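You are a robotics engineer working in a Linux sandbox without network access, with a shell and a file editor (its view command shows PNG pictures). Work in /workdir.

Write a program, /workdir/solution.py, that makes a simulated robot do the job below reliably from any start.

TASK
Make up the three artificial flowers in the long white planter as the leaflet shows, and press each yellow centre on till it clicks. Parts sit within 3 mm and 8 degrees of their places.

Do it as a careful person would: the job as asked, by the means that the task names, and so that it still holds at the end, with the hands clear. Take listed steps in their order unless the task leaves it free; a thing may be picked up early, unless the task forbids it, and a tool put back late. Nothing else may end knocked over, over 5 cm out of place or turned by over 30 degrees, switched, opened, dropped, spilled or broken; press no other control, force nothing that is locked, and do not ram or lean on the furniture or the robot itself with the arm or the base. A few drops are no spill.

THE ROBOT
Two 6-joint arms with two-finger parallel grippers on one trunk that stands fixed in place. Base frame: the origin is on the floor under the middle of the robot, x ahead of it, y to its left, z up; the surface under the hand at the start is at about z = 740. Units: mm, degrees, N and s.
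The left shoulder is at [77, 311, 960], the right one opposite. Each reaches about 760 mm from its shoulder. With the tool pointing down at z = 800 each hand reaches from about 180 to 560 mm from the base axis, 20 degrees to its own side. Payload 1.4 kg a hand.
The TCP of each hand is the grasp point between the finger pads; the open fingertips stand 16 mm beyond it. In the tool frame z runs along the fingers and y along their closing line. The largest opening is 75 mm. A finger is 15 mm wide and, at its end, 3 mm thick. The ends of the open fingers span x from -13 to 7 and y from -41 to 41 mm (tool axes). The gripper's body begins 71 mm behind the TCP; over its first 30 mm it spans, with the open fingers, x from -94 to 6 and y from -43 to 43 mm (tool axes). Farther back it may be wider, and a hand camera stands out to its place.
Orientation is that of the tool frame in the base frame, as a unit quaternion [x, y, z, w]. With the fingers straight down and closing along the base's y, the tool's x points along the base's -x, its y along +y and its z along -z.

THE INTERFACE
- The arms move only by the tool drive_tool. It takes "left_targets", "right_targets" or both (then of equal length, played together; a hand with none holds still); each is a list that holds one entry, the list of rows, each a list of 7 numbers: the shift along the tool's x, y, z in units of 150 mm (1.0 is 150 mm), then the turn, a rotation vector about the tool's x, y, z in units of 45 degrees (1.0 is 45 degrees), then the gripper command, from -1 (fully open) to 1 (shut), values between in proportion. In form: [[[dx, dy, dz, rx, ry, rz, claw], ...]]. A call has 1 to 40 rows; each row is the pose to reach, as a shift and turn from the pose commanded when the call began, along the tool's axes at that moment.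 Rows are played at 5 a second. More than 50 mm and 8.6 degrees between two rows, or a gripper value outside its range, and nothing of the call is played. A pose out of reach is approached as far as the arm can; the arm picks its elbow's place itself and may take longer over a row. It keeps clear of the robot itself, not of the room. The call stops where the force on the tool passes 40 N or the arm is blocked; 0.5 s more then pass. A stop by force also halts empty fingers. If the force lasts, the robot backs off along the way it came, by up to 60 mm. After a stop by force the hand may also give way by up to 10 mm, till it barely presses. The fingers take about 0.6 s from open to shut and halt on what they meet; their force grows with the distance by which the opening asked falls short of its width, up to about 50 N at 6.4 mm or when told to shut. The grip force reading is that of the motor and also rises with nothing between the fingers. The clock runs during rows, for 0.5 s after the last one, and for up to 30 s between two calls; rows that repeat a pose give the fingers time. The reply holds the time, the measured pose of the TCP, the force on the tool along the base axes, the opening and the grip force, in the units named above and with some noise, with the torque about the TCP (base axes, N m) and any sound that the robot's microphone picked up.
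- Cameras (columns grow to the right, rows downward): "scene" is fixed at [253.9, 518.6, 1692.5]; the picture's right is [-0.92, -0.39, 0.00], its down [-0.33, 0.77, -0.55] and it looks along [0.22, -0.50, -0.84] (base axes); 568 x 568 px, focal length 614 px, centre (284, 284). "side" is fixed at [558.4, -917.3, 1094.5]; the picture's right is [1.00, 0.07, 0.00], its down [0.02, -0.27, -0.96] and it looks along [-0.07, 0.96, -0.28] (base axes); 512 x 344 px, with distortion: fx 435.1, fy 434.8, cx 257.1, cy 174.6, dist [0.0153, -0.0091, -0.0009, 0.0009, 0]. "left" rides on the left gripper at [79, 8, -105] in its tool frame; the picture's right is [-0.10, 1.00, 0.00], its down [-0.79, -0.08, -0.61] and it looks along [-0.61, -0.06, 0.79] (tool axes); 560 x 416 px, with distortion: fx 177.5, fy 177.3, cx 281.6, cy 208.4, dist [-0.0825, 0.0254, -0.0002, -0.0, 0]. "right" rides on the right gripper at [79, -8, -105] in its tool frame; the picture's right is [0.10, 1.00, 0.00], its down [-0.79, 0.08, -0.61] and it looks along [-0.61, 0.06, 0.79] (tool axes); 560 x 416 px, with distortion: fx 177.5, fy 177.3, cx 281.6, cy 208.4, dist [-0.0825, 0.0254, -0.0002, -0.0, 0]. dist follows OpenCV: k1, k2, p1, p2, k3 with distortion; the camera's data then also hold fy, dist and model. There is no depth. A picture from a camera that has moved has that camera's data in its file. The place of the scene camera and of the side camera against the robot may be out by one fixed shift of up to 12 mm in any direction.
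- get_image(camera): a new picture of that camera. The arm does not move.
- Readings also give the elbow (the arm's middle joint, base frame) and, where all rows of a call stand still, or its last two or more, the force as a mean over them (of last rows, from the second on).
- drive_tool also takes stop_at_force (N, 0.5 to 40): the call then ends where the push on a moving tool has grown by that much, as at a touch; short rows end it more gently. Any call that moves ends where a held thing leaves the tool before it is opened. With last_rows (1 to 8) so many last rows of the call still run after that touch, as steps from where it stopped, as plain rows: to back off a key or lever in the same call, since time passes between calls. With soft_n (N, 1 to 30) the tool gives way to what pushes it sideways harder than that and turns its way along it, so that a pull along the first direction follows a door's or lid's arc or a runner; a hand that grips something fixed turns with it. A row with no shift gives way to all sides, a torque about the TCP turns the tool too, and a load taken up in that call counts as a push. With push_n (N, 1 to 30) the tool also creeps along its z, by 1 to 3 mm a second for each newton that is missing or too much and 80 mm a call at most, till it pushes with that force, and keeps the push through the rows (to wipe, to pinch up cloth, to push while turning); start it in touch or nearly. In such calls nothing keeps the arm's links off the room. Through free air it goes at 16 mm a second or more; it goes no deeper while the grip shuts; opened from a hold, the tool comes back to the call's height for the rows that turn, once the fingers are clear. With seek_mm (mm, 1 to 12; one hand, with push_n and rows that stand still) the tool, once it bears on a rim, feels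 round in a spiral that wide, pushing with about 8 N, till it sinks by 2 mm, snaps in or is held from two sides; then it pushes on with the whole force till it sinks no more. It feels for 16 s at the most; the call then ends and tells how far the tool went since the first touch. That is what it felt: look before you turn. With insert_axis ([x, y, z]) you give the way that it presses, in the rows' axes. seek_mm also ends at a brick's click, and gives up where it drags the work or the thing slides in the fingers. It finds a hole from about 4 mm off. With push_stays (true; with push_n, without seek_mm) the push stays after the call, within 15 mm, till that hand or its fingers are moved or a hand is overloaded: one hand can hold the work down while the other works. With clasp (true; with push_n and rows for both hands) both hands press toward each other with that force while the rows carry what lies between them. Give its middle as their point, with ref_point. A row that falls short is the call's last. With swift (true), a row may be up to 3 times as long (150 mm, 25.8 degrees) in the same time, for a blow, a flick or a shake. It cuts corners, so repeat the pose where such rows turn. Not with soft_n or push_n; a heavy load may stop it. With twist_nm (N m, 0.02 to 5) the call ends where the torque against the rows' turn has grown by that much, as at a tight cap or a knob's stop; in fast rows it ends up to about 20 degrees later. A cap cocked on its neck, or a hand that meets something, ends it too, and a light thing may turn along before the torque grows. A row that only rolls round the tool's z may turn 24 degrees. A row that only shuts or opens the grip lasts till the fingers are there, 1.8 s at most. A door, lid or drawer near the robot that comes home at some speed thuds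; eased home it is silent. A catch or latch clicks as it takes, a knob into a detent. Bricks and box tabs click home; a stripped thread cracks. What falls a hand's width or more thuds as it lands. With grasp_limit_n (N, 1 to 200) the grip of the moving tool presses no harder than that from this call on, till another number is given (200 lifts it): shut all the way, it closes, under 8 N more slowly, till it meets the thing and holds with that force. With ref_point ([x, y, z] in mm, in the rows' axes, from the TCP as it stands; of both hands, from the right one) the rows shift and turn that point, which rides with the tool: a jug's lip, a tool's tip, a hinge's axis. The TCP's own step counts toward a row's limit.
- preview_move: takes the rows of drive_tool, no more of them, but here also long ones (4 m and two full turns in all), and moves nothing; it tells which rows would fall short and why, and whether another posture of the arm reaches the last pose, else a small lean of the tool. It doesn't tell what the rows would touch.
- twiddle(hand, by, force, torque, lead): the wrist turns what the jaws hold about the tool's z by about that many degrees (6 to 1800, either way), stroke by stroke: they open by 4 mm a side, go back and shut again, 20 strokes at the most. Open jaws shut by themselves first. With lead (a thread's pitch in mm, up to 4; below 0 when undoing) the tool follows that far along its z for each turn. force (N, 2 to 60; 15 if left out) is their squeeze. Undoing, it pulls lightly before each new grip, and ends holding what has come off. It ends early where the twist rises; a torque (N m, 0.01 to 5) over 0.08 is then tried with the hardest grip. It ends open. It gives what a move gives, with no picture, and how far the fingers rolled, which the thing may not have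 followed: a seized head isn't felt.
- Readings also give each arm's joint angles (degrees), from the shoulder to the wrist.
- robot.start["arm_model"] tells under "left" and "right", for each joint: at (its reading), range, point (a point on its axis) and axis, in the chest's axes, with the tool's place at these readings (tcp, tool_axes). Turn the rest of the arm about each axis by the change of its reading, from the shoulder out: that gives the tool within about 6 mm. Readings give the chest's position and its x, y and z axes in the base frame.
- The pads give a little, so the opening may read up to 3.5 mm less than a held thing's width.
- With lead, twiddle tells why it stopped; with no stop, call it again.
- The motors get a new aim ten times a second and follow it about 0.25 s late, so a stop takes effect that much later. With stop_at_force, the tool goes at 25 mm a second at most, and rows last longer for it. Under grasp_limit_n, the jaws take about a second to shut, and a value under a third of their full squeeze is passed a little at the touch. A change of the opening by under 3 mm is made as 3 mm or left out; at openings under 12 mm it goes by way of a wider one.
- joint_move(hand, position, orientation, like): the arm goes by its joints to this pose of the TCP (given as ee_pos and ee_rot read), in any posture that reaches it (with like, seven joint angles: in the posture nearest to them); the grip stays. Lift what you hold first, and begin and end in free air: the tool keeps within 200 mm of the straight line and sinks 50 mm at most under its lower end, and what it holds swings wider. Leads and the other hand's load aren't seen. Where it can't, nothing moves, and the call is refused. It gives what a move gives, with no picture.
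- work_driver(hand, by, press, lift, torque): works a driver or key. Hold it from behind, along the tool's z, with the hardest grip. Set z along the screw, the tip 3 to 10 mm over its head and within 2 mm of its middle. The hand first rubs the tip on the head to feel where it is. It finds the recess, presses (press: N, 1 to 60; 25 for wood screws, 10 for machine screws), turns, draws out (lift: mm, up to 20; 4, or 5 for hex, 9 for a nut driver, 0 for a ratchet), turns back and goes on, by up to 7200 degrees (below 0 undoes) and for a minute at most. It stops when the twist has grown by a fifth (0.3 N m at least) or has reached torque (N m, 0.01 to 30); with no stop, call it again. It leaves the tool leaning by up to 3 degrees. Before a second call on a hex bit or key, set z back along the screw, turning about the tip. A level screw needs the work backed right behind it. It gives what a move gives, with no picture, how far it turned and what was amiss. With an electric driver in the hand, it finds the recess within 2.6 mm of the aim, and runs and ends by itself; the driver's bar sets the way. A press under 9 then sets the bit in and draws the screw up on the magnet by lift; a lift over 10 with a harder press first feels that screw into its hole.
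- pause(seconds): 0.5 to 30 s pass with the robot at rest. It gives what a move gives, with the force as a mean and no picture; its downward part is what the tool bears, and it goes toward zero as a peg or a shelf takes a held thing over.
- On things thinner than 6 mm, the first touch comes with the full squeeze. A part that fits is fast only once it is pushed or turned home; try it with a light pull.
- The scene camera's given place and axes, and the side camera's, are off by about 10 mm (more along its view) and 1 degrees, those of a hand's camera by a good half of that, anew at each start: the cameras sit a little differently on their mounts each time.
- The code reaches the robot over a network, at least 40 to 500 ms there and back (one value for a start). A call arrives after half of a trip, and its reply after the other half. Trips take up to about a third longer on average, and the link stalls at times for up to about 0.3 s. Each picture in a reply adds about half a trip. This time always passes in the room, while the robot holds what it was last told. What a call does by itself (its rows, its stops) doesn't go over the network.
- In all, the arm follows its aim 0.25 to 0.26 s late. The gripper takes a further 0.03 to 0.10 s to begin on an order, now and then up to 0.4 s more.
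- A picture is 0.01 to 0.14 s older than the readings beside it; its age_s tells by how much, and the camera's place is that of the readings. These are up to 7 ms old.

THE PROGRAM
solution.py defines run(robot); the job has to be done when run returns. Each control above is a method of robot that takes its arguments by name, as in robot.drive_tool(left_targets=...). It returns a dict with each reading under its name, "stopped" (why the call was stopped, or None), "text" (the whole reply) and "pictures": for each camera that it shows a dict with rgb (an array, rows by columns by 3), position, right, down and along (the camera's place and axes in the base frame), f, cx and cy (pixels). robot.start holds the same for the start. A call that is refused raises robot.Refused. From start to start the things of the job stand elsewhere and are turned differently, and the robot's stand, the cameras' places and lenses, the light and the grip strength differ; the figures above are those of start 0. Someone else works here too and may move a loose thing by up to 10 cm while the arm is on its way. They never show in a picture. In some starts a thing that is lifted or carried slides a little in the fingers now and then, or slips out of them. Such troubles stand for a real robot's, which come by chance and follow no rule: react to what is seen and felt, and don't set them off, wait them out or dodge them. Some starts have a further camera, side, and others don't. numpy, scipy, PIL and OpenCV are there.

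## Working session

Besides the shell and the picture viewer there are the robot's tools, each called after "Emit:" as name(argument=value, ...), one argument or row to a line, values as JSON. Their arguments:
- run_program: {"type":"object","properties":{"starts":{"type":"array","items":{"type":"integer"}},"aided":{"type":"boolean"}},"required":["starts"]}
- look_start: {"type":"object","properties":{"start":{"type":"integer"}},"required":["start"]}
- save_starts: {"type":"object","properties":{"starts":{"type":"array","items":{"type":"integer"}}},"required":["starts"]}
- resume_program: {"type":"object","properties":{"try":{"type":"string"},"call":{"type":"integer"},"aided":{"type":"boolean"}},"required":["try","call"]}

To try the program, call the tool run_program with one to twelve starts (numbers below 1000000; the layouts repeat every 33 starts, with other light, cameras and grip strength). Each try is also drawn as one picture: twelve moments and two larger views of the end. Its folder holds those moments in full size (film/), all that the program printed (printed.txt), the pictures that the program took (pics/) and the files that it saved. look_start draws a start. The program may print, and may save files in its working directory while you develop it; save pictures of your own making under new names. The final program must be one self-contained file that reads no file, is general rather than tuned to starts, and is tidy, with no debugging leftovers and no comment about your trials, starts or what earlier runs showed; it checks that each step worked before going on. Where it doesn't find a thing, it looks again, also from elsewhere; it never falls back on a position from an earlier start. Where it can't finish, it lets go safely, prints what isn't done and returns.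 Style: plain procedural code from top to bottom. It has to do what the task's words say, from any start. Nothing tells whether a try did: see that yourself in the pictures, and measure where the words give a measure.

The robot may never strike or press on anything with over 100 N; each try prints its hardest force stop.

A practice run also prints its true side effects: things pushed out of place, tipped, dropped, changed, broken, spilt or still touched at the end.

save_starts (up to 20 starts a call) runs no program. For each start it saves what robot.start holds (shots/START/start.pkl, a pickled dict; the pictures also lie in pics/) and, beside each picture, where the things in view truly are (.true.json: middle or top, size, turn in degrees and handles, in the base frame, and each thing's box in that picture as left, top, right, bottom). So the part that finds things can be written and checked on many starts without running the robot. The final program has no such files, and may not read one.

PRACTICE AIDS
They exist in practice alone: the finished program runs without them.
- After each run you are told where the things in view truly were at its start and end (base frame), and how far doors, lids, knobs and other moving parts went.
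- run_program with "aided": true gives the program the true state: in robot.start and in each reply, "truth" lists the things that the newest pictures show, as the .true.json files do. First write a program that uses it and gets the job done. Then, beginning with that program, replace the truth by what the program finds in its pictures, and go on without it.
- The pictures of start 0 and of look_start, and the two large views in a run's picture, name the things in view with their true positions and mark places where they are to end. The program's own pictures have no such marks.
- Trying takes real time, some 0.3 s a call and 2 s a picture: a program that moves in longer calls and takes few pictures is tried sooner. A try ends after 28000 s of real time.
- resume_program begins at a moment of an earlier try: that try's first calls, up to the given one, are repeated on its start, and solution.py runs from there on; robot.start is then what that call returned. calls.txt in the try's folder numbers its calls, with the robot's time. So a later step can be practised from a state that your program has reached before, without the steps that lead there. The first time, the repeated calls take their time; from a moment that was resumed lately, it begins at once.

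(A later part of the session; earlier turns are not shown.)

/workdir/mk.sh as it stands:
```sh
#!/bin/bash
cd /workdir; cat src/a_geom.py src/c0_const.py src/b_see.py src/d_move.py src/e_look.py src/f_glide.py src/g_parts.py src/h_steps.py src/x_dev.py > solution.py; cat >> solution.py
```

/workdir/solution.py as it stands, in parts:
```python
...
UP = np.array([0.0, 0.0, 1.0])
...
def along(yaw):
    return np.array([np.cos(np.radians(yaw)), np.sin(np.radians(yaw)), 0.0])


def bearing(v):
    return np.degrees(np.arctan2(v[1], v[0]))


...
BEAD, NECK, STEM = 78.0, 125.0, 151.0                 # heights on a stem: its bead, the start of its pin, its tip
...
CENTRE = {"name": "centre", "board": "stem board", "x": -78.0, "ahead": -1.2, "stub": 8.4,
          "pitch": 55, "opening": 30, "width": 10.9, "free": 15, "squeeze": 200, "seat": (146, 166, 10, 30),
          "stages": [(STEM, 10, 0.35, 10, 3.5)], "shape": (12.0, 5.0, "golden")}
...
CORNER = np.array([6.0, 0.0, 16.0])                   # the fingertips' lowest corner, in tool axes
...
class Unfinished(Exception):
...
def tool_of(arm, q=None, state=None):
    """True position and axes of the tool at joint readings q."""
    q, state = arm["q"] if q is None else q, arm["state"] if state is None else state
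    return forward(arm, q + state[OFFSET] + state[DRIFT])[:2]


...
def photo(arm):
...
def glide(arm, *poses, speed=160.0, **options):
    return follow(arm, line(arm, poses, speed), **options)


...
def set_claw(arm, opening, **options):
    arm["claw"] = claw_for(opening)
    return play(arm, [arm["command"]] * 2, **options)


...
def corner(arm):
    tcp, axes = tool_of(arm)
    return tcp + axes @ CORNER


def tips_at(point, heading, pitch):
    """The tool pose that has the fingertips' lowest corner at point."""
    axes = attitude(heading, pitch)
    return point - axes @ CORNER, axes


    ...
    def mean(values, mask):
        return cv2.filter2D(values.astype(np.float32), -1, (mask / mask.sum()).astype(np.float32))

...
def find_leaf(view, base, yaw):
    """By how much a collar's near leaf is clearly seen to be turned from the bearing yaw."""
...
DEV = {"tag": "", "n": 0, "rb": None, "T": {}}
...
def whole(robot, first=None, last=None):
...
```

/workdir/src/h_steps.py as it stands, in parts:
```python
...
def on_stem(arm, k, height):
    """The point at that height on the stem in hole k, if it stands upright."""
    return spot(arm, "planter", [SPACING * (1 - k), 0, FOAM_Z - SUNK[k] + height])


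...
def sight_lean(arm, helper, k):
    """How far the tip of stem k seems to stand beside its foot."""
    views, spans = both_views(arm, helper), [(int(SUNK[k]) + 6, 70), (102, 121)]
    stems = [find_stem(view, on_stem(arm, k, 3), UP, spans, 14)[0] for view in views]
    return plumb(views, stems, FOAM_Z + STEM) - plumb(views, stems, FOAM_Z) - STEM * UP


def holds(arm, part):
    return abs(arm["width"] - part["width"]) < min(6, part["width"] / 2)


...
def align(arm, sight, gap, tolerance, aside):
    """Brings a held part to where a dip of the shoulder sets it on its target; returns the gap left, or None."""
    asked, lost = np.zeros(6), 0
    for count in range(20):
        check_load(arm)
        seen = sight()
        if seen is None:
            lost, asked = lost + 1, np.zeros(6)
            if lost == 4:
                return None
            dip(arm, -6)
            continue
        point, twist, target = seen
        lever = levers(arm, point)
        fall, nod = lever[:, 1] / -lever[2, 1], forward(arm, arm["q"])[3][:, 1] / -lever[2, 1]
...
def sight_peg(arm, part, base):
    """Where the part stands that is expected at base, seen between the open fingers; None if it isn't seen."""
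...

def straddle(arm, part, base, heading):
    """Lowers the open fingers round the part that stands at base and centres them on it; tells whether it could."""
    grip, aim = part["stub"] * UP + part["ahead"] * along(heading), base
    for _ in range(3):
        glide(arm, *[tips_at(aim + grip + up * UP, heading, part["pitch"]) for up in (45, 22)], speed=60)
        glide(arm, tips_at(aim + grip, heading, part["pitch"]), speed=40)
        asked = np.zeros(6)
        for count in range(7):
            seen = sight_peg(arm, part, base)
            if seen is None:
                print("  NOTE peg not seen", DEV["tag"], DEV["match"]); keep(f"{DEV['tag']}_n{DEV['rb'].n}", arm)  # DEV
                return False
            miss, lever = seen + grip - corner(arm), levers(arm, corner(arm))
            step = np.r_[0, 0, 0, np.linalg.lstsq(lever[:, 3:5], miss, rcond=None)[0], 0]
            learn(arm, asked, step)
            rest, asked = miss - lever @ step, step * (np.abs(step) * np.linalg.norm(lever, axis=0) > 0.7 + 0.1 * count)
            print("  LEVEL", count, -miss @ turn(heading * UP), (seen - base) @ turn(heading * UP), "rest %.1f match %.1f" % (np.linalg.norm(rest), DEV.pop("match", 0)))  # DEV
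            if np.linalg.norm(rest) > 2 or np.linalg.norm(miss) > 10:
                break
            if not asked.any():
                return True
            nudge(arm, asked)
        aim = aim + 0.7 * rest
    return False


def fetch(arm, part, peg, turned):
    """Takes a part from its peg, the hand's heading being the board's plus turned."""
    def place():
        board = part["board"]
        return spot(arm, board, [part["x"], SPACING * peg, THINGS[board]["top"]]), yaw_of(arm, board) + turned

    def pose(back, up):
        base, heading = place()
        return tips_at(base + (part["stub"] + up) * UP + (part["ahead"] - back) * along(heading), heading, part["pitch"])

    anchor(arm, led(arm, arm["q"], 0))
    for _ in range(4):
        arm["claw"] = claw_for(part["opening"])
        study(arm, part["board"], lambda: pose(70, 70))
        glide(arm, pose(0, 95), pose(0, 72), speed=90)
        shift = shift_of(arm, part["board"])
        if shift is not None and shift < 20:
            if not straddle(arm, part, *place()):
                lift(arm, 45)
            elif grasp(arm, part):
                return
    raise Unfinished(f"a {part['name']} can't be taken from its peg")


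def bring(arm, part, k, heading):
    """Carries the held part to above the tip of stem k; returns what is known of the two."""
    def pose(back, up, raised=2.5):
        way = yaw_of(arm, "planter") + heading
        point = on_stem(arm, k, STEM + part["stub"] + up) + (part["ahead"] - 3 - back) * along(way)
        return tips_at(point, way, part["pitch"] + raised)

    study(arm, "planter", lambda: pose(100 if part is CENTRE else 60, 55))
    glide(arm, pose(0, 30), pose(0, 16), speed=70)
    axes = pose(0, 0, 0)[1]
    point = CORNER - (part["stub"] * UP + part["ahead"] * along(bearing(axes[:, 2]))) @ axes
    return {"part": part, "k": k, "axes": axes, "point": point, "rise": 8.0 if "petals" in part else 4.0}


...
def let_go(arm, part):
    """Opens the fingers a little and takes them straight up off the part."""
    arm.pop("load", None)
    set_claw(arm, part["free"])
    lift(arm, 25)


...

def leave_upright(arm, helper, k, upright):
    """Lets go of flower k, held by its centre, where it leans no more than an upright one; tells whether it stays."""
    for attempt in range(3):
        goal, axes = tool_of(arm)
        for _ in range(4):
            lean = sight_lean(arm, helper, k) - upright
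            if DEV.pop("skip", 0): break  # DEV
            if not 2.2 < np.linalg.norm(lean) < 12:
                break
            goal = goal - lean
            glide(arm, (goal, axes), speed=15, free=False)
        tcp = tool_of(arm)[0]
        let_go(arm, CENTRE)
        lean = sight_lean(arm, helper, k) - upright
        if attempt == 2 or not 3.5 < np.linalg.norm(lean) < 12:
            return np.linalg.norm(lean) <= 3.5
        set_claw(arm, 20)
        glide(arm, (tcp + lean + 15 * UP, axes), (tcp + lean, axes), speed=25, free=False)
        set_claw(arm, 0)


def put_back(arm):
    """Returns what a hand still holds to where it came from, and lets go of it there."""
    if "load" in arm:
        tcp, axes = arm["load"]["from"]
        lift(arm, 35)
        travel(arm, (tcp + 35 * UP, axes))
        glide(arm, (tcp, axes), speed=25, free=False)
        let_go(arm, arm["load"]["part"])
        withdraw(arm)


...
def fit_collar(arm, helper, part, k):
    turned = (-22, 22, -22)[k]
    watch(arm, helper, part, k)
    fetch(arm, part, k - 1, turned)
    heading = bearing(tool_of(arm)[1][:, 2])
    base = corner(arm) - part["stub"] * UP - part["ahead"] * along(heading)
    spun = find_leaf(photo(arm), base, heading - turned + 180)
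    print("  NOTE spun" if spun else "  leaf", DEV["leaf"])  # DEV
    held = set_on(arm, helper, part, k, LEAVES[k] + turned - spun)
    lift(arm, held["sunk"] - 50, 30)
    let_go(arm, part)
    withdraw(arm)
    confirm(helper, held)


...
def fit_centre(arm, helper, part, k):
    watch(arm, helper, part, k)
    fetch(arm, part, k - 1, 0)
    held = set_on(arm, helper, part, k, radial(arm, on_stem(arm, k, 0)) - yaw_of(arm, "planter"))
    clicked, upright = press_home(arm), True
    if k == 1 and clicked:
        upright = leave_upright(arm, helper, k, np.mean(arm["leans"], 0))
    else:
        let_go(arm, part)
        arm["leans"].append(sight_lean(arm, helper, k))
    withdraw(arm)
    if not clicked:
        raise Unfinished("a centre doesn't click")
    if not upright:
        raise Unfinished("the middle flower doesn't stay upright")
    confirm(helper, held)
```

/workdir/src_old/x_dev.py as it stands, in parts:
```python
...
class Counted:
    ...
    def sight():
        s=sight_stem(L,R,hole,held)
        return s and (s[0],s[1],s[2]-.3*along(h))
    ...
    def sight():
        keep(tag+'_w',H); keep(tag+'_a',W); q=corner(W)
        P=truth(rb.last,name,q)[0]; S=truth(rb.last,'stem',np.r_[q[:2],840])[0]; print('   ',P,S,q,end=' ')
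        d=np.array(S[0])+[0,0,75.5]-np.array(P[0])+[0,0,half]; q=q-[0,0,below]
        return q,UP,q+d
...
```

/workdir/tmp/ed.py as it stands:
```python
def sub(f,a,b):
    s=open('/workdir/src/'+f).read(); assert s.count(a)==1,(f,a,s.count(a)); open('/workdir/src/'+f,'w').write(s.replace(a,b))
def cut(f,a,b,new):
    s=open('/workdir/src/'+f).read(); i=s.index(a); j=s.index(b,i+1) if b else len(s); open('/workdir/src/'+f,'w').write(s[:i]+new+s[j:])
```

Emit:
resume_program(
  try="045_start181",
  call=750,
  aided=true,
)

```text
start 181: the program ran to its end; ended at 1140 s after 62 calls; force stops 0; side effects: none; picture: runs/046_start181/film.png
truly, at the start (base frame, mm): flower planter middle [553.0, -60.0, 770.0], turned -81.0 degrees; flower stem middle [647.0, 339.0, 819.0], turned 92.0 degrees; leaf collar middle [577.0, 337.0, 772.0], turned 2.0 degrees; large petal ring middle [567.0, -315.0, 756.0], turned 91.0 degrees; small petal ring middle [484.0, -388.0, 757.0], turned 91.0 degrees; flower stem middle [649.0, 269.0, 819.0], turned 92.0 degrees; leaf collar middle [579.0, 267.0, 772.0], turned 2.0 degrees; large petal ring middle [569.0, -385.0, 756.0], turned 91.0 degrees; small petal ring middle [481.0, -248.0, 757.0], turned 91.0 degrees; flower stem middle [651.0, 199.0, 819.0], turned 92.0 degrees; leaf collar middle [581.0, 197.0, 772.0], turned 2.0 degrees; large petal ring middle [566.0, -245.0, 756.0], turned 91.0 degrees; small petal ring middle [482.0, -318.0, 757.0], turned 91.0 degrees; flower centre middle [509.0, 336.0, 770.0], turned 92.0 degrees; flower centre middle [511.0, 266.0, 770.0], turned 92.0 degrees; flower centre middle [513.0, 196.0, 770.0], turned 92.0 degrees
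truly, at the end (base frame, mm): flower planter middle [554.0, -60.0, 770.0], turned -81.0 degrees; flower stem middle [543.0, 8.0, 829.0], turned 53.0 degrees; leaf collar middle [543.0, 9.0, 839.0], turned 10.0 degrees; large petal ring middle [543.0, 9.0, 887.0], turned 125.0 degrees; small petal ring middle [564.0, -129.0, 897.0], turned 158.0 degrees; flower stem middle [554.0, -60.0, 849.0], turned 59.0 degrees; leaf collar middle [553.0, -60.0, 859.0], turned -46.0 degrees; large petal ring middle [554.0, -60.0, 907.0], turned 121.0 degrees; small petal ring middle [553.0, -60.0, 917.0], turned 94.0 degrees; flower stem middle [564.0, -129.0, 829.0], turned 65.0 degrees; leaf collar middle [564.0, -129.0, 839.0], turned 10.0 degrees; large petal ring middle [563.0, -129.0, 887.0], turned 125.0 degrees; small petal ring middle [543.0, 8.0, 897.0], turned 158.0 degrees; flower centre middle [543.0, 8.0, 906.0], turned 56.0 degrees; flower centre middle [554.0, -60.0, 926.0], turned 54.0 degrees; flower centre middle [564.0, -129.0, 906.0], turned 49.0 degrees
```

```bash
cd /workdir; awk '/PRESS/,/^END/' runs/046_start181/out.txt | cut -c1-170
```

```text
  PRESS True (560 -67 926 y54 t3) stem(556 -63 849 y59 t3) (554 -60 770 y-81 t0)
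  LEAN Y1 [ 2.5 -5.2] [ 6.  -6.7] w 10.4 [552.8 -70.7 934.7] (560 -67 926 y54 t3) st(557 -63 849 y59 t3)
  claw 15 14.6 (560 -67 926 y54 t3) stem(557 -63 849 y59 t3) -> (552 -63 926 y54 t1) stem(553 -62 850 y59 t1)
  lift 25.0 [ 0.8 -1.2 22.8] w 14.6 (554 -60 926 y54 t0) stem(554 -60 849 y59 t0)
  LEAN Y1 [-3.6  1.7] [-0.2  0.2] w 14.6 [553.5 -71.9 957.6] (554 -60 926 y54 t0) st(554 -60 849 y59 t0)
  CONFIRM 325 30 True
END Y1 t 1133.0 st(0 0 0 t0) co(-1 0 0 y0 t0) la(0 0 0 y-4 t0) sm(-1 0 0 y-5 t0) ce(0 0 0 t0) P(554 -60 y-81)
```

```bash
cd /workdir/tmp && python - <<'E'
from ed import *
sub('h_steps.py','''            if DEV.pop("skip", 0): break  # DEV
''','''            if attempt == 0: lean = lean - DEV.get("skip", 0)  # DEV
''')
E
cd ..; ./mk.sh <<'E'
def run(robot): DEV["skip"]=np.array([1.5,-6.5,0]); whole(robot, first="Y1")
E
./ck.sh 045_start181 Y1;  python -m py_compile solution.py
```

```text
(no output)
```

Emit:
resume_program(
  try="045_start181",
  call=750,
  aided=true,
)

```text
start 181: the program ran to its end; ended at 1157 s after 78 calls; force stops 0; side effects: none; picture: runs/047_start181/film.png
truly, at the start (base frame, mm): flower planter middle [553.0, -60.0, 770.0], turned -81.0 degrees; flower stem middle [647.0, 339.0, 819.0], turned 92.0 degrees; leaf collar middle [577.0, 337.0, 772.0], turned 2.0 degrees; large petal ring middle [567.0, -315.0, 756.0], turned 91.0 degrees; small petal ring middle [484.0, -388.0, 757.0], turned 91.0 degrees; flower stem middle [649.0, 269.0, 819.0], turned 92.0 degrees; leaf collar middle [579.0, 267.0, 772.0], turned 2.0 degrees; large petal ring middle [569.0, -385.0, 756.0], turned 91.0 degrees; small petal ring middle [481.0, -248.0, 757.0], turned 91.0 degrees; flower stem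 middle [651.0, 199.0, 819.0], turned 92.0 degrees; leaf collar middle [581.0, 197.0, 772.0], turned 2.0 degrees; large petal ring middle [566.0, -245.0, 756.0], turned 91.0 degrees; small petal ring middle [482.0, -318.0, 757.0], turned 91.0 degrees; flower centre middle [509.0, 336.0, 770.0], turned 92.0 degrees; flower centre middle [511.0, 266.0, 770.0], turned 92.0 degrees; flower centre middle [513.0, 196.0, 770.0], turned 92.0 degrees
truly, at the end (base frame, mm): flower planter middle [554.0, -60.0, 770.0], turned -81.0 degrees; flower stem middle [543.0, 8.0, 829.0], turned 53.0 degrees; leaf collar middle [543.0, 9.0, 839.0], turned 10.0 degrees; large petal ring middle [543.0, 9.0, 887.0], turned 125.0 degrees; small petal ring middle [564.0, -129.0, 897.0], turned 158.0 degrees; flower stem middle [554.0, -60.0, 849.0], turned 59.0 degrees; leaf collar middle [554.0, -60.0, 859.0], turned -46.0 degrees; large petal ring middle [554.0, -60.0, 907.0], turned 122.0 degrees; small petal ring middle [555.0, -60.0, 917.0], turned 99.0 degrees; flower stem middle [564.0, -129.0, 829.0], turned 65.0 degrees; leaf collar middle [564.0, -129.0, 839.0], turned 10.0 degrees; large petal ring middle [563.0, -129.0, 887.0], turned 125.0 degrees; small petal ring middle [543.0, 8.0, 897.0], turned 158.0 degrees; flower centre middle [543.0, 8.0, 906.0], turned 56.0 degrees; flower centre middle [554.0, -60.0, 926.0], turned 53.0 degrees; flower centre middle [564.0, -129.0, 906.0], turned 49.0 degrees
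```

```bash
cd /workdir; awk '/PRESS/,/^END/' runs/047_start181/out.txt | cut -c1-170
```

```text
  PRESS True (557 -65 926 y53 t1) stem(555 -63 850 y59 t2) (554 -60 770 y-81 t0)
  LEAN Y1 [-0.3 -3.5] [ 3.2 -5. ] w 10.4 [550.1 -69.6 934.3] (557 -65 926 y53 t1) st(555 -63 850 y59 t2)
  LEAN Y1 [-0.2 -3.4] [ 3.3 -4.9] w 10.4 [549.1 -71.  934.5] (557 -65 926 y53 t1) st(555 -63 850 y59 t2)
  LEAN Y1 [ 0.2 -4.5] [ 3.7 -6. ] w 10.4 [549.1 -72.3 934.6] (557 -66 926 y54 t1) st(555 -63 850 y59 t3)
  LEAN Y1 [-1.4 -5. ] [ 2.1 -6.5] w 10.4 [547.3 -73.2 934.5] (556 -67 926 y54 t1) st(555 -64 850 y59 t3)
  claw 15 14.6 (556 -67 926 y54 t1) stem(555 -64 850 y59 t3) -> (555 -66 926 y54 t3) stem(554 -63 850 y59 t3)
  lift 25.0 [ 1.2  0.2 18. ] w 14.6 (555 -66 926 y54 t3) stem(554 -63 850 y59 t3)
  LEAN Y1 [-2.3 -4.1] [ 1.2 -5.6] w 14.6 [548.6 -72.9 952.6] (555 -66 926 y54 t3) st(554 -63 850 y59 t3)
  claw 20 20.5 (555 -66 926 y54 t3) stem(554 -63 850 y59 t3) -> (555 -66 926 y54 t3) stem(554 -63 850 y59 t3)
  claw 0 0.0 (555 -66 926 y54 t3) stem(554 -63 850 y59 t3) -> (554 -67 926 y53 t3) stem(554 -63 850 y59 t3)
  LEAN Y1 [-3.3 -4.9] [ 0.2 -6.4] w 0.0 [549.8 -79.7 940.3] (554 -67 926 y53 t3) st(554 -63 850 y59 t3)
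  LEAN Y1 [-2.2 -2. ] [ 1.3 -3.5] w 0.0 [551.9 -75.6 940.1] (555 -64 926 y53 t2) st(554 -62 850 y59 t2)
  LEAN Y1 [-5.8  2.1] [-2.4  0.6] w 0.0 [548.5 -71.3 939.8] (552 -60 926 y53 t1) st(553 -60 850 y59 t1)
  LEAN Y1 [-3.4  2.1] [0.1 0.6] w 0.0 [550.7 -70.6 943.4] (554 -60 926 y53 t0) st(554 -60 849 y59 t0)
  claw 15 14.9 (554 -60 926 y53 t0) stem(554 -60 849 y59 t0) -> (554 -60 926 y53 t0) stem(554 -60 849 y59 t0)
  lift 25.0 [-0.3  0.3 18. ] w 14.9 (554 -60 926 y53 t0) stem(554 -60 849 y59 t0)
  LEAN Y1 [-3.4  2.3] [0.  0.8] w 14.9 [550.4 -70.5 961.6] (554 -60 926 y53 t0) st(554 -60 849 y59 t0)
  CONFIRM 295 30 True
END Y1 t 1149.7 st(0 0 0 t0) co(0 0 0 y0 t0) la(0 0 0 y-3 t0) sm(1 0 0 y0 t0) ce(0 0 0 t0) P(554 -60 y-81)
```

```bash
cd /workdir/tmp && python - <<'E'
from ed import *
cut('h_steps.py','''def leave_upright(''','''def put_back(''','''def leave_upright(arm, helper, k, upright):
    """Lets go of flower k, held by its centre, where it leans as an upright one does; tells whether it stays so."""
    for attempt in range(3):
        goal, axes = tool_of(arm)
        for count in range(5):
            lean = sight_lean(arm, helper, k) - upright
            if count == 4 or not holds(arm, CENTRE) or not 2.2 < np.linalg.norm(lean) < 12:
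                break
            if attempt == 0: goal = goal + DEV.get("skip", 0)  # DEV
            goal = goal - lean
            glide(arm, (goal, axes), speed=15, free=False)
        goal = tool_of(arm)[0] - lean
        let_go(arm, CENTRE)
        lean = sight_lean(arm, helper, k) - upright
        if attempt == 2 or not 3.5 < np.linalg.norm(lean) < 12:
            return np.linalg.norm(lean) <= 3.5
        set_claw(arm, 22)
        glide(arm, (goal + lean + 15 * UP, axes), (goal + lean, axes), speed=25, free=False)
        set_claw(arm, 0)


''')
E
cd ..; ./mk.sh <<'E'
def run(robot): DEV["skip"]=np.array([1.5,-6.5,0]); whole(robot, first="Y1")
E
./ck.sh 045_start181 Y1;  python -m py_compile solution.py
```

```text
(no output)
```

Emit:
resume_program(
  try="045_start181",
  call=750,
  aided=true,
)

```text
start 181: the program ran to its end; ended at 1160 s after 79 calls; force stops 0; side effects: none; picture: runs/048_start181/film.png
truly, at the start (base frame, mm): flower planter middle [553.0, -60.0, 770.0], turned -81.0 degrees; flower stem middle [647.0, 339.0, 819.0], turned 92.0 degrees; leaf collar middle [577.0, 337.0, 772.0], turned 2.0 degrees; large petal ring middle [567.0, -315.0, 756.0], turned 91.0 degrees; small petal ring middle [484.0, -388.0, 757.0], turned 91.0 degrees; flower stem middle [649.0, 269.0, 819.0], turned 92.0 degrees; leaf collar middle [579.0, 267.0, 772.0], turned 2.0 degrees; large petal ring middle [569.0, -385.0, 756.0], turned 91.0 degrees; small petal ring middle [481.0, -248.0, 757.0], turned 91.0 degrees; flower stem middle [651.0, 199.0, 819.0], turned 92.0 degrees; leaf collar middle [581.0, 197.0, 772.0], turned 2.0 degrees; large petal ring middle [566.0, -245.0, 756.0], turned 91.0 degrees; small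 petal ring middle [482.0, -318.0, 757.0], turned 91.0 degrees; flower centre middle [509.0, 336.0, 770.0], turned 92.0 degrees; flower centre middle [511.0, 266.0, 770.0], turned 92.0 degrees; flower centre middle [513.0, 196.0, 770.0], turned 92.0 degrees
truly, at the end (base frame, mm): flower planter middle [554.0, -60.0, 770.0], turned -81.0 degrees; flower stem middle [543.0, 8.0, 829.0], turned 53.0 degrees; leaf collar middle [543.0, 9.0, 839.0], turned 10.0 degrees; large petal ring middle [543.0, 9.0, 887.0], turned 125.0 degrees; small petal ring middle [564.0, -129.0, 897.0], turned 158.0 degrees; flower stem middle [553.0, -63.0, 850.0], turned 59.0 degrees; leaf collar middle [553.0, -64.0, 859.0], turned -46.0 degrees; large petal ring middle [553.0, -65.0, 907.0], turned 122.0 degrees; small petal ring middle [553.0, -66.0, 917.0], turned 99.0 degrees; flower stem middle [564.0, -129.0, 829.0], turned 65.0 degrees; leaf collar middle [564.0, -129.0, 839.0], turned 10.0 degrees; large petal ring middle [563.0, -129.0, 887.0], turned 125.0 degrees; small petal ring middle [543.0, 8.0, 897.0], turned 158.0 degrees; flower centre middle [543.0, 8.0, 906.0], turned 56.0 degrees; flower centre middle [553.0, -67.0, 926.0], turned 53.0 degrees; flower centre middle [564.0, -129.0, 906.0], turned 49.0 degrees
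```

```bash
cd /workdir; awk '/PRESS/,/^END/' runs/048_start181/out.txt | cut -c1-140
```

```text
  PRESS True (557 -65 926 y53 t0) stem(555 -63 850 y59 t2) (554 -60 770 y-81 t0)
  LEAN Y1 [-0.3 -3.7] [ 3.1 -5.2] w 10.4 [550.3 -70.2 934.1] (557 -65 926 y53 t0) st(555 -63 850 y59 t2)
  LEAN Y1 [-0.5 -3.7] [ 3.  -5.2] w 10.4 [549.3 -71.7 934.2] (557 -65 926 y53 t1) st(555 -63 850 y59 t2)
  LEAN Y1 [-0.8 -4.1] [ 2.7 -5.6] w 10.4 [548.8 -72.3 934.3] (556 -66 926 y53 t1) st(555 -63 850 y59 t2)
  LEAN Y1 [-0.6 -4.7] [ 2.9 -6.2] w 10.4 [548.7 -73.1 934.3] (556 -66 926 y54 t1) st(555 -63 850 y59 t3)
  LEAN Y1 [-1.7 -5.6] [ 1.7 -7.2] w 10.4 [547.6 -73.8 934.6] (555 -67 926 y54 t1) st(555 -64 850 y59 t3)
  claw 15 14.6 (555 -67 926 y54 t1) stem(555 -64 850 y59 t3) -> (554 -66 926 y54 t2) stem(554 -63 850 y59 t2)
  lift 25.0 [ 0.9  0.9 21.6] w 14.6 (554 -66 926 y54 t2) stem(554 -63 850 y59 t2)
  LEAN Y1 [-3.1 -4.2] [ 0.4 -5.7] w 14.6 [548.5 -72.8 956.2] (554 -66 926 y54 t2) st(554 -63 850 y59 t2)
  claw 22 21.4 (554 -66 926 y54 t2) stem(554 -63 850 y59 t2) -> (554 -66 926 y54 t2) stem(554 -63 850 y59 t2)
  claw 0 0.0 (554 -66 926 y54 t2) stem(554 -63 850 y59 t2) -> (553 -67 926 y53 t3) stem(553 -63 850 y59 t3)
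  LEAN Y1 [-4.5 -4.6] [-1.  -6.1] w 0.0 [550.3 -74.8 942.9] (553 -67 926 y53 t3) st(553 -63 850 y59 t3)
  claw 15 14.9 (553 -67 926 y53 t3) stem(553 -63 850 y59 t3) -> (553 -67 926 y53 t3) stem(553 -63 850 y59 t3)
  lift 25.0 [ 0.4  1.  19.6] w 14.9 (553 -67 926 y53 t3) stem(553 -63 850 y59 t3)
  LEAN Y1 [-4.5 -4.7] [-1.1 -6.2] w 14.9 [549.6 -73.3 961.3] (553 -67 926 y53 t3) st(553 -63 850 y59 t3)
  claw 22 22.0 (553 -67 926 y53 t3) stem(553 -63 850 y59 t3) -> (553 -67 926 y53 t3) stem(553 -63 850 y59 t3)
  claw 0 0.0 (553 -67 926 y53 t3) stem(553 -63 850 y59 t3) -> (553 -67 926 y53 t3) stem(553 -63 850 y59 t3)
  LEAN Y1 [-4.5 -4.9] [-1.  -6.4] w 0.0 [550.8 -75.  946.6] (553 -67 926 y53 t3) st(553 -63 850 y59 t3)
  claw 15 14.9 (553 -67 926 y53 t3) stem(553 -63 850 y59 t3) -> (553 -67 926 y53 t3) stem(553 -63 850 y59 t3)
  lift 25.0 [-0.1 -0.6 20.6] w 14.9 (553 -67 926 y53 t3) stem(553 -63 850 y59 t3)
  LEAN Y1 [ -7.1 -10.9] [ -3.6 -12.4] w 14.9 [550.6 -75.7 967.2] (553 -67 926 y53 t3) st(553 -63 850 y59 t3)
UNFINISHED Y1 the middle flower doesn't stay upright
CHECKPOINT end call 829 t 1159.9
```

```bash
cd /workdir/tmp && python - <<'E'
from ed import *
cut('h_steps.py','''def leave_upright(''','''def put_back(''','''def straighten(arm, sight):
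    """Takes the held centre of a flower to above its foot; returns the lean that is left."""
    (goal, axes), lean = tool_of(arm), sight()
    for _ in range(4):
        if holds(arm, CENTRE) and 2.2 < np.linalg.norm(lean) < 12:
            goal = goal + DEV.get("skip", 0)  # DEV
            goal = goal - lean
            glide(arm, (goal, axes), speed=15, free=False)
            lean = sight()
    DEV.pop("skip", 0)  # DEV
    return lean


def leave_upright(arm, sight):
    """Straightens a flower and lets go of its centre, if need be again; tells whether it stays upright."""
    lean, heading = straighten(arm, sight), bearing(tool_of(arm)[1][:, 2])
    base = corner(arm) - lean - grip_on(CENTRE, heading)
    for attempt in range(3):
        let_go(arm, CENTRE)
        lean = sight()
        if attempt == 2 or not 3.5 < np.linalg.norm(lean) < 12:
            return np.linalg.norm(lean) <= 3.5
        set_claw(arm, 22)
        if straddle(arm, CENTRE, base + lean, heading, lambda: base + lean):
            set_claw(arm, 0)
            straighten(arm, sight)


''')
sub('h_steps.py','''leave_upright(arm, helper, k, np.mean(arm["leans"], 0))''','''leave_upright(arm, lambda: sight_lean(arm, helper, k) - np.mean(arm["leans"], 0))''')
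sub('h_steps.py','''def straddle(arm, part, base, heading):''','''def grip_on(part, heading):
    """From a part's lower end to the fingertips' corner when they hold it."""
    return part["stub"] * UP + part["ahead"] * along(heading)


def straddle(arm, part, base, heading, sight):''')
sub('h_steps.py','''    grip, aim = part["stub"] * UP + part["ahead"] * along(heading), base''','''    grip, aim = grip_on(part, heading), base''')
sub('h_steps.py','''            seen = sight_peg(arm, part, base)
''','''            seen = sight()
''')
sub('h_steps.py','''        return tips_at(base + (part["stub"] + up) * UP + (part["ahead"] - back) * along(heading), heading, part["pitch"])''','''        return tips_at(base + grip_on(part, heading) + up * UP - back * along(heading), heading, part["pitch"])''')
sub('h_steps.py','''            if not straddle(arm, part, *place()):''','''            base, heading = place()
            if not straddle(arm, part, base, heading, lambda: sight_peg(arm, part, base)):''')
sub('h_steps.py','''        point = on_stem(arm, k, STEM + part["stub"] + up) + (part["ahead"] - 3 - back) * along(way)''','''        point = on_stem(arm, k, STEM + up) + grip_on(part, way) - (back + 3) * along(way)''')
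sub('h_steps.py','''    point = CORNER - (part["stub"] * UP + part["ahead"] * along(bearing(axes[:, 2]))) @ axes''','''    point = CORNER - grip_on(part, bearing(axes[:, 2])) @ axes''')
sub('h_steps.py','''    base = corner(arm) - part["stub"] * UP - part["ahead"] * along(heading)
    spun = find_leaf(photo(arm), base, heading - turned + 180)''','''    spun = find_leaf(photo(arm), corner(arm) - grip_on(part, heading), heading - turned + 180)''')
E
cd ..; ./mk.sh <<'E'
def run(robot): DEV["skip"]=np.array([1.5,-6.5,0]); whole(robot, first="Y1")
E
./ck.sh 045_start181 Y1;  python -m py_compile solution.py
```

```text
(no output)
```

Emit:
resume_program(
  try="045_start181",
  call=750,
  aided=true,
)

```text
start 181: the program ran to its end; ended at 1178 s after 95 calls; force stops 0; side effects: none; picture: runs/049_start181/film.png
truly, at the start (base frame, mm): flower planter middle [553.0, -60.0, 770.0], turned -81.0 degrees; flower stem middle [647.0, 339.0, 819.0], turned 92.0 degrees; leaf collar middle [577.0, 337.0, 772.0], turned 2.0 degrees; large petal ring middle [567.0, -315.0, 756.0], turned 91.0 degrees; small petal ring middle [484.0, -388.0, 757.0], turned 91.0 degrees; flower stem middle [649.0, 269.0, 819.0], turned 92.0 degrees; leaf collar middle [579.0, 267.0, 772.0], turned 2.0 degrees; large petal ring middle [569.0, -385.0, 756.0], turned 91.0 degrees; small petal ring middle [481.0, -248.0, 757.0], turned 91.0 degrees; flower stem middle [651.0, 199.0, 819.0], turned 92.0 degrees; leaf collar middle [581.0, 197.0, 772.0], turned 2.0 degrees; large petal ring middle [566.0, -245.0, 756.0], turned 91.0 degrees; small petal ring middle [482.0, -318.0, 757.0], turned 91.0 degrees; flower centre middle [509.0, 336.0, 770.0],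 turned 92.0 degrees; flower centre middle [511.0, 266.0, 770.0], turned 92.0 degrees; flower centre middle [513.0, 196.0, 770.0], turned 92.0 degrees
truly, at the end (base frame, mm): flower planter middle [554.0, -60.0, 770.0], turned -81.0 degrees; flower stem middle [543.0, 8.0, 829.0], turned 53.0 degrees; leaf collar middle [543.0, 9.0, 839.0], turned 10.0 degrees; large petal ring middle [543.0, 9.0, 887.0], turned 125.0 degrees; small petal ring middle [564.0, -129.0, 897.0], turned 158.0 degrees; flower stem middle [554.0, -60.0, 849.0], turned 59.0 degrees; leaf collar middle [554.0, -60.0, 859.0], turned -46.0 degrees; large petal ring middle [553.0, -60.0, 907.0], turned 122.0 degrees; small petal ring middle [554.0, -61.0, 917.0], turned 99.0 degrees; flower stem middle [564.0, -129.0, 829.0], turned 65.0 degrees; leaf collar middle [564.0, -129.0, 839.0], turned 10.0 degrees; large petal ring middle [563.0, -129.0, 887.0], turned 125.0 degrees; small petal ring middle [543.0, 8.0, 897.0], turned 158.0 degrees; flower centre middle [543.0, 8.0, 906.0], turned 56.0 degrees; flower centre middle [554.0, -60.0, 926.0], turned 53.0 degrees; flower centre middle [564.0, -129.0, 906.0], turned 49.0 degrees
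```

```bash
cd /workdir; awk '/PRESS/,/^END/' runs/049_start181/out.txt | cut -c1-140 | tail -n +6
```

```text
  LEAN Y1 [-1.6 -4.5] [ 1.9 -6. ] w 11.0 [547.4 -73.  934.1] (556 -66 926 y54 t2) st(555 -63 850 y59 t3)
  claw 15 14.9 (556 -66 926 y54 t2) stem(555 -63 850 y59 t3) -> (556 -66 926 y54 t3) stem(555 -63 850 y60 t3)
  lift 25.0 [ 1.4  0.1 22.1] w 14.9 (556 -66 926 y54 t3) stem(555 -63 850 y60 t3)
  LEAN Y1 [-1.8 -4.5] [ 1.7 -6. ] w 14.9 [549.  -73.  956.4] (556 -66 926 y54 t3) st(555 -63 850 y60 t3)
  claw 22 22.0 (556 -66 926 y54 t3) stem(555 -63 850 y60 t3) -> (556 -66 926 y54 t3) stem(555 -63 850 y60 t3)
  LEVEL 0 [1.  0.3 3.8] [0. 0. 0.] rest 2.1 match 0.0
  LEVEL 0 [1.6 0.3 4. ] [0. 0. 0.] rest 1.8 match 0.0
  LEVEL 1 [-0.7  1.   2. ] [0. 0. 0.] rest 1.9 match 0.0
  LEVEL 2 [-2.  -0.1  0.7] [0. 0. 0.] rest 1.9 match 0.0
  LEVEL 3 [-0.9 -0.   1.8] [0. 0. 0.] rest 1.9 match 0.0
  claw 0 10.8 (556 -66 926 y54 t3) stem(555 -63 850 y60 t3) -> (555 -67 926 y54 t3) stem(554 -63 850 y60 t3)
  LEAN Y1 [-2.6 -5.4] [ 0.9 -6.9] w 10.8 [546.1 -72.7 935.9] (555 -67 926 y54 t3) st(554 -63 850 y60 t3)
  LEAN Y1 [-2.9 -4. ] [ 0.6 -5.5] w 10.8 [547.2 -69.7 936.1] (555 -65 926 y53 t2) st(554 -63 849 y59 t2)
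  LEAN Y1 [-6.  1.] [-2.5 -0.5] w 10.8 [544.7 -64.1 936.1] (552 -61 926 y53 t2) st(553 -60 850 y59 t1)
  LEAN Y1 [-3.6  1.7] [-0.1  0.2] w 10.8 [546.9 -63.2 940.6] (554 -60 931 y53 t1) st(554 -60 854 y59 t0)
  claw 15 14.8 (554 -60 931 y53 t1) stem(554 -60 854 y59 t0) -> (554 -60 926 y53 t0) stem(554 -60 849 y59 t0)
  lift 25.0 [-1.2 -1.4 21.3] w 14.8 (554 -60 926 y53 t0) stem(554 -60 849 y59 t0)
  LEAN Y1 [-3.6  1.9] [-0.2  0.4] w 14.8 [545.7 -64.6 961.7] (554 -60 926 y53 t0) st(554 -60 849 y59 t0)
  CONFIRM 291 30 True
END Y1 t 1171.0 st(0 0 0 t0) co(0 0 0 y0 t0) la(-1 0 0 y-3 t1) sm(0 -1 0 y0 t1) ce(0 0 0 t0) P(554 -60 y-81)
```

```bash
cd /workdir; sed -i '/DEV.get("skip", 0)\|DEV.pop("skip", 0)/d' src/h_steps.py; ./mk.sh <<'E'
def run(robot): whole(robot)
E
python -m py_compile solution.py; cp -r src src_050
```

```text
(no output)
```

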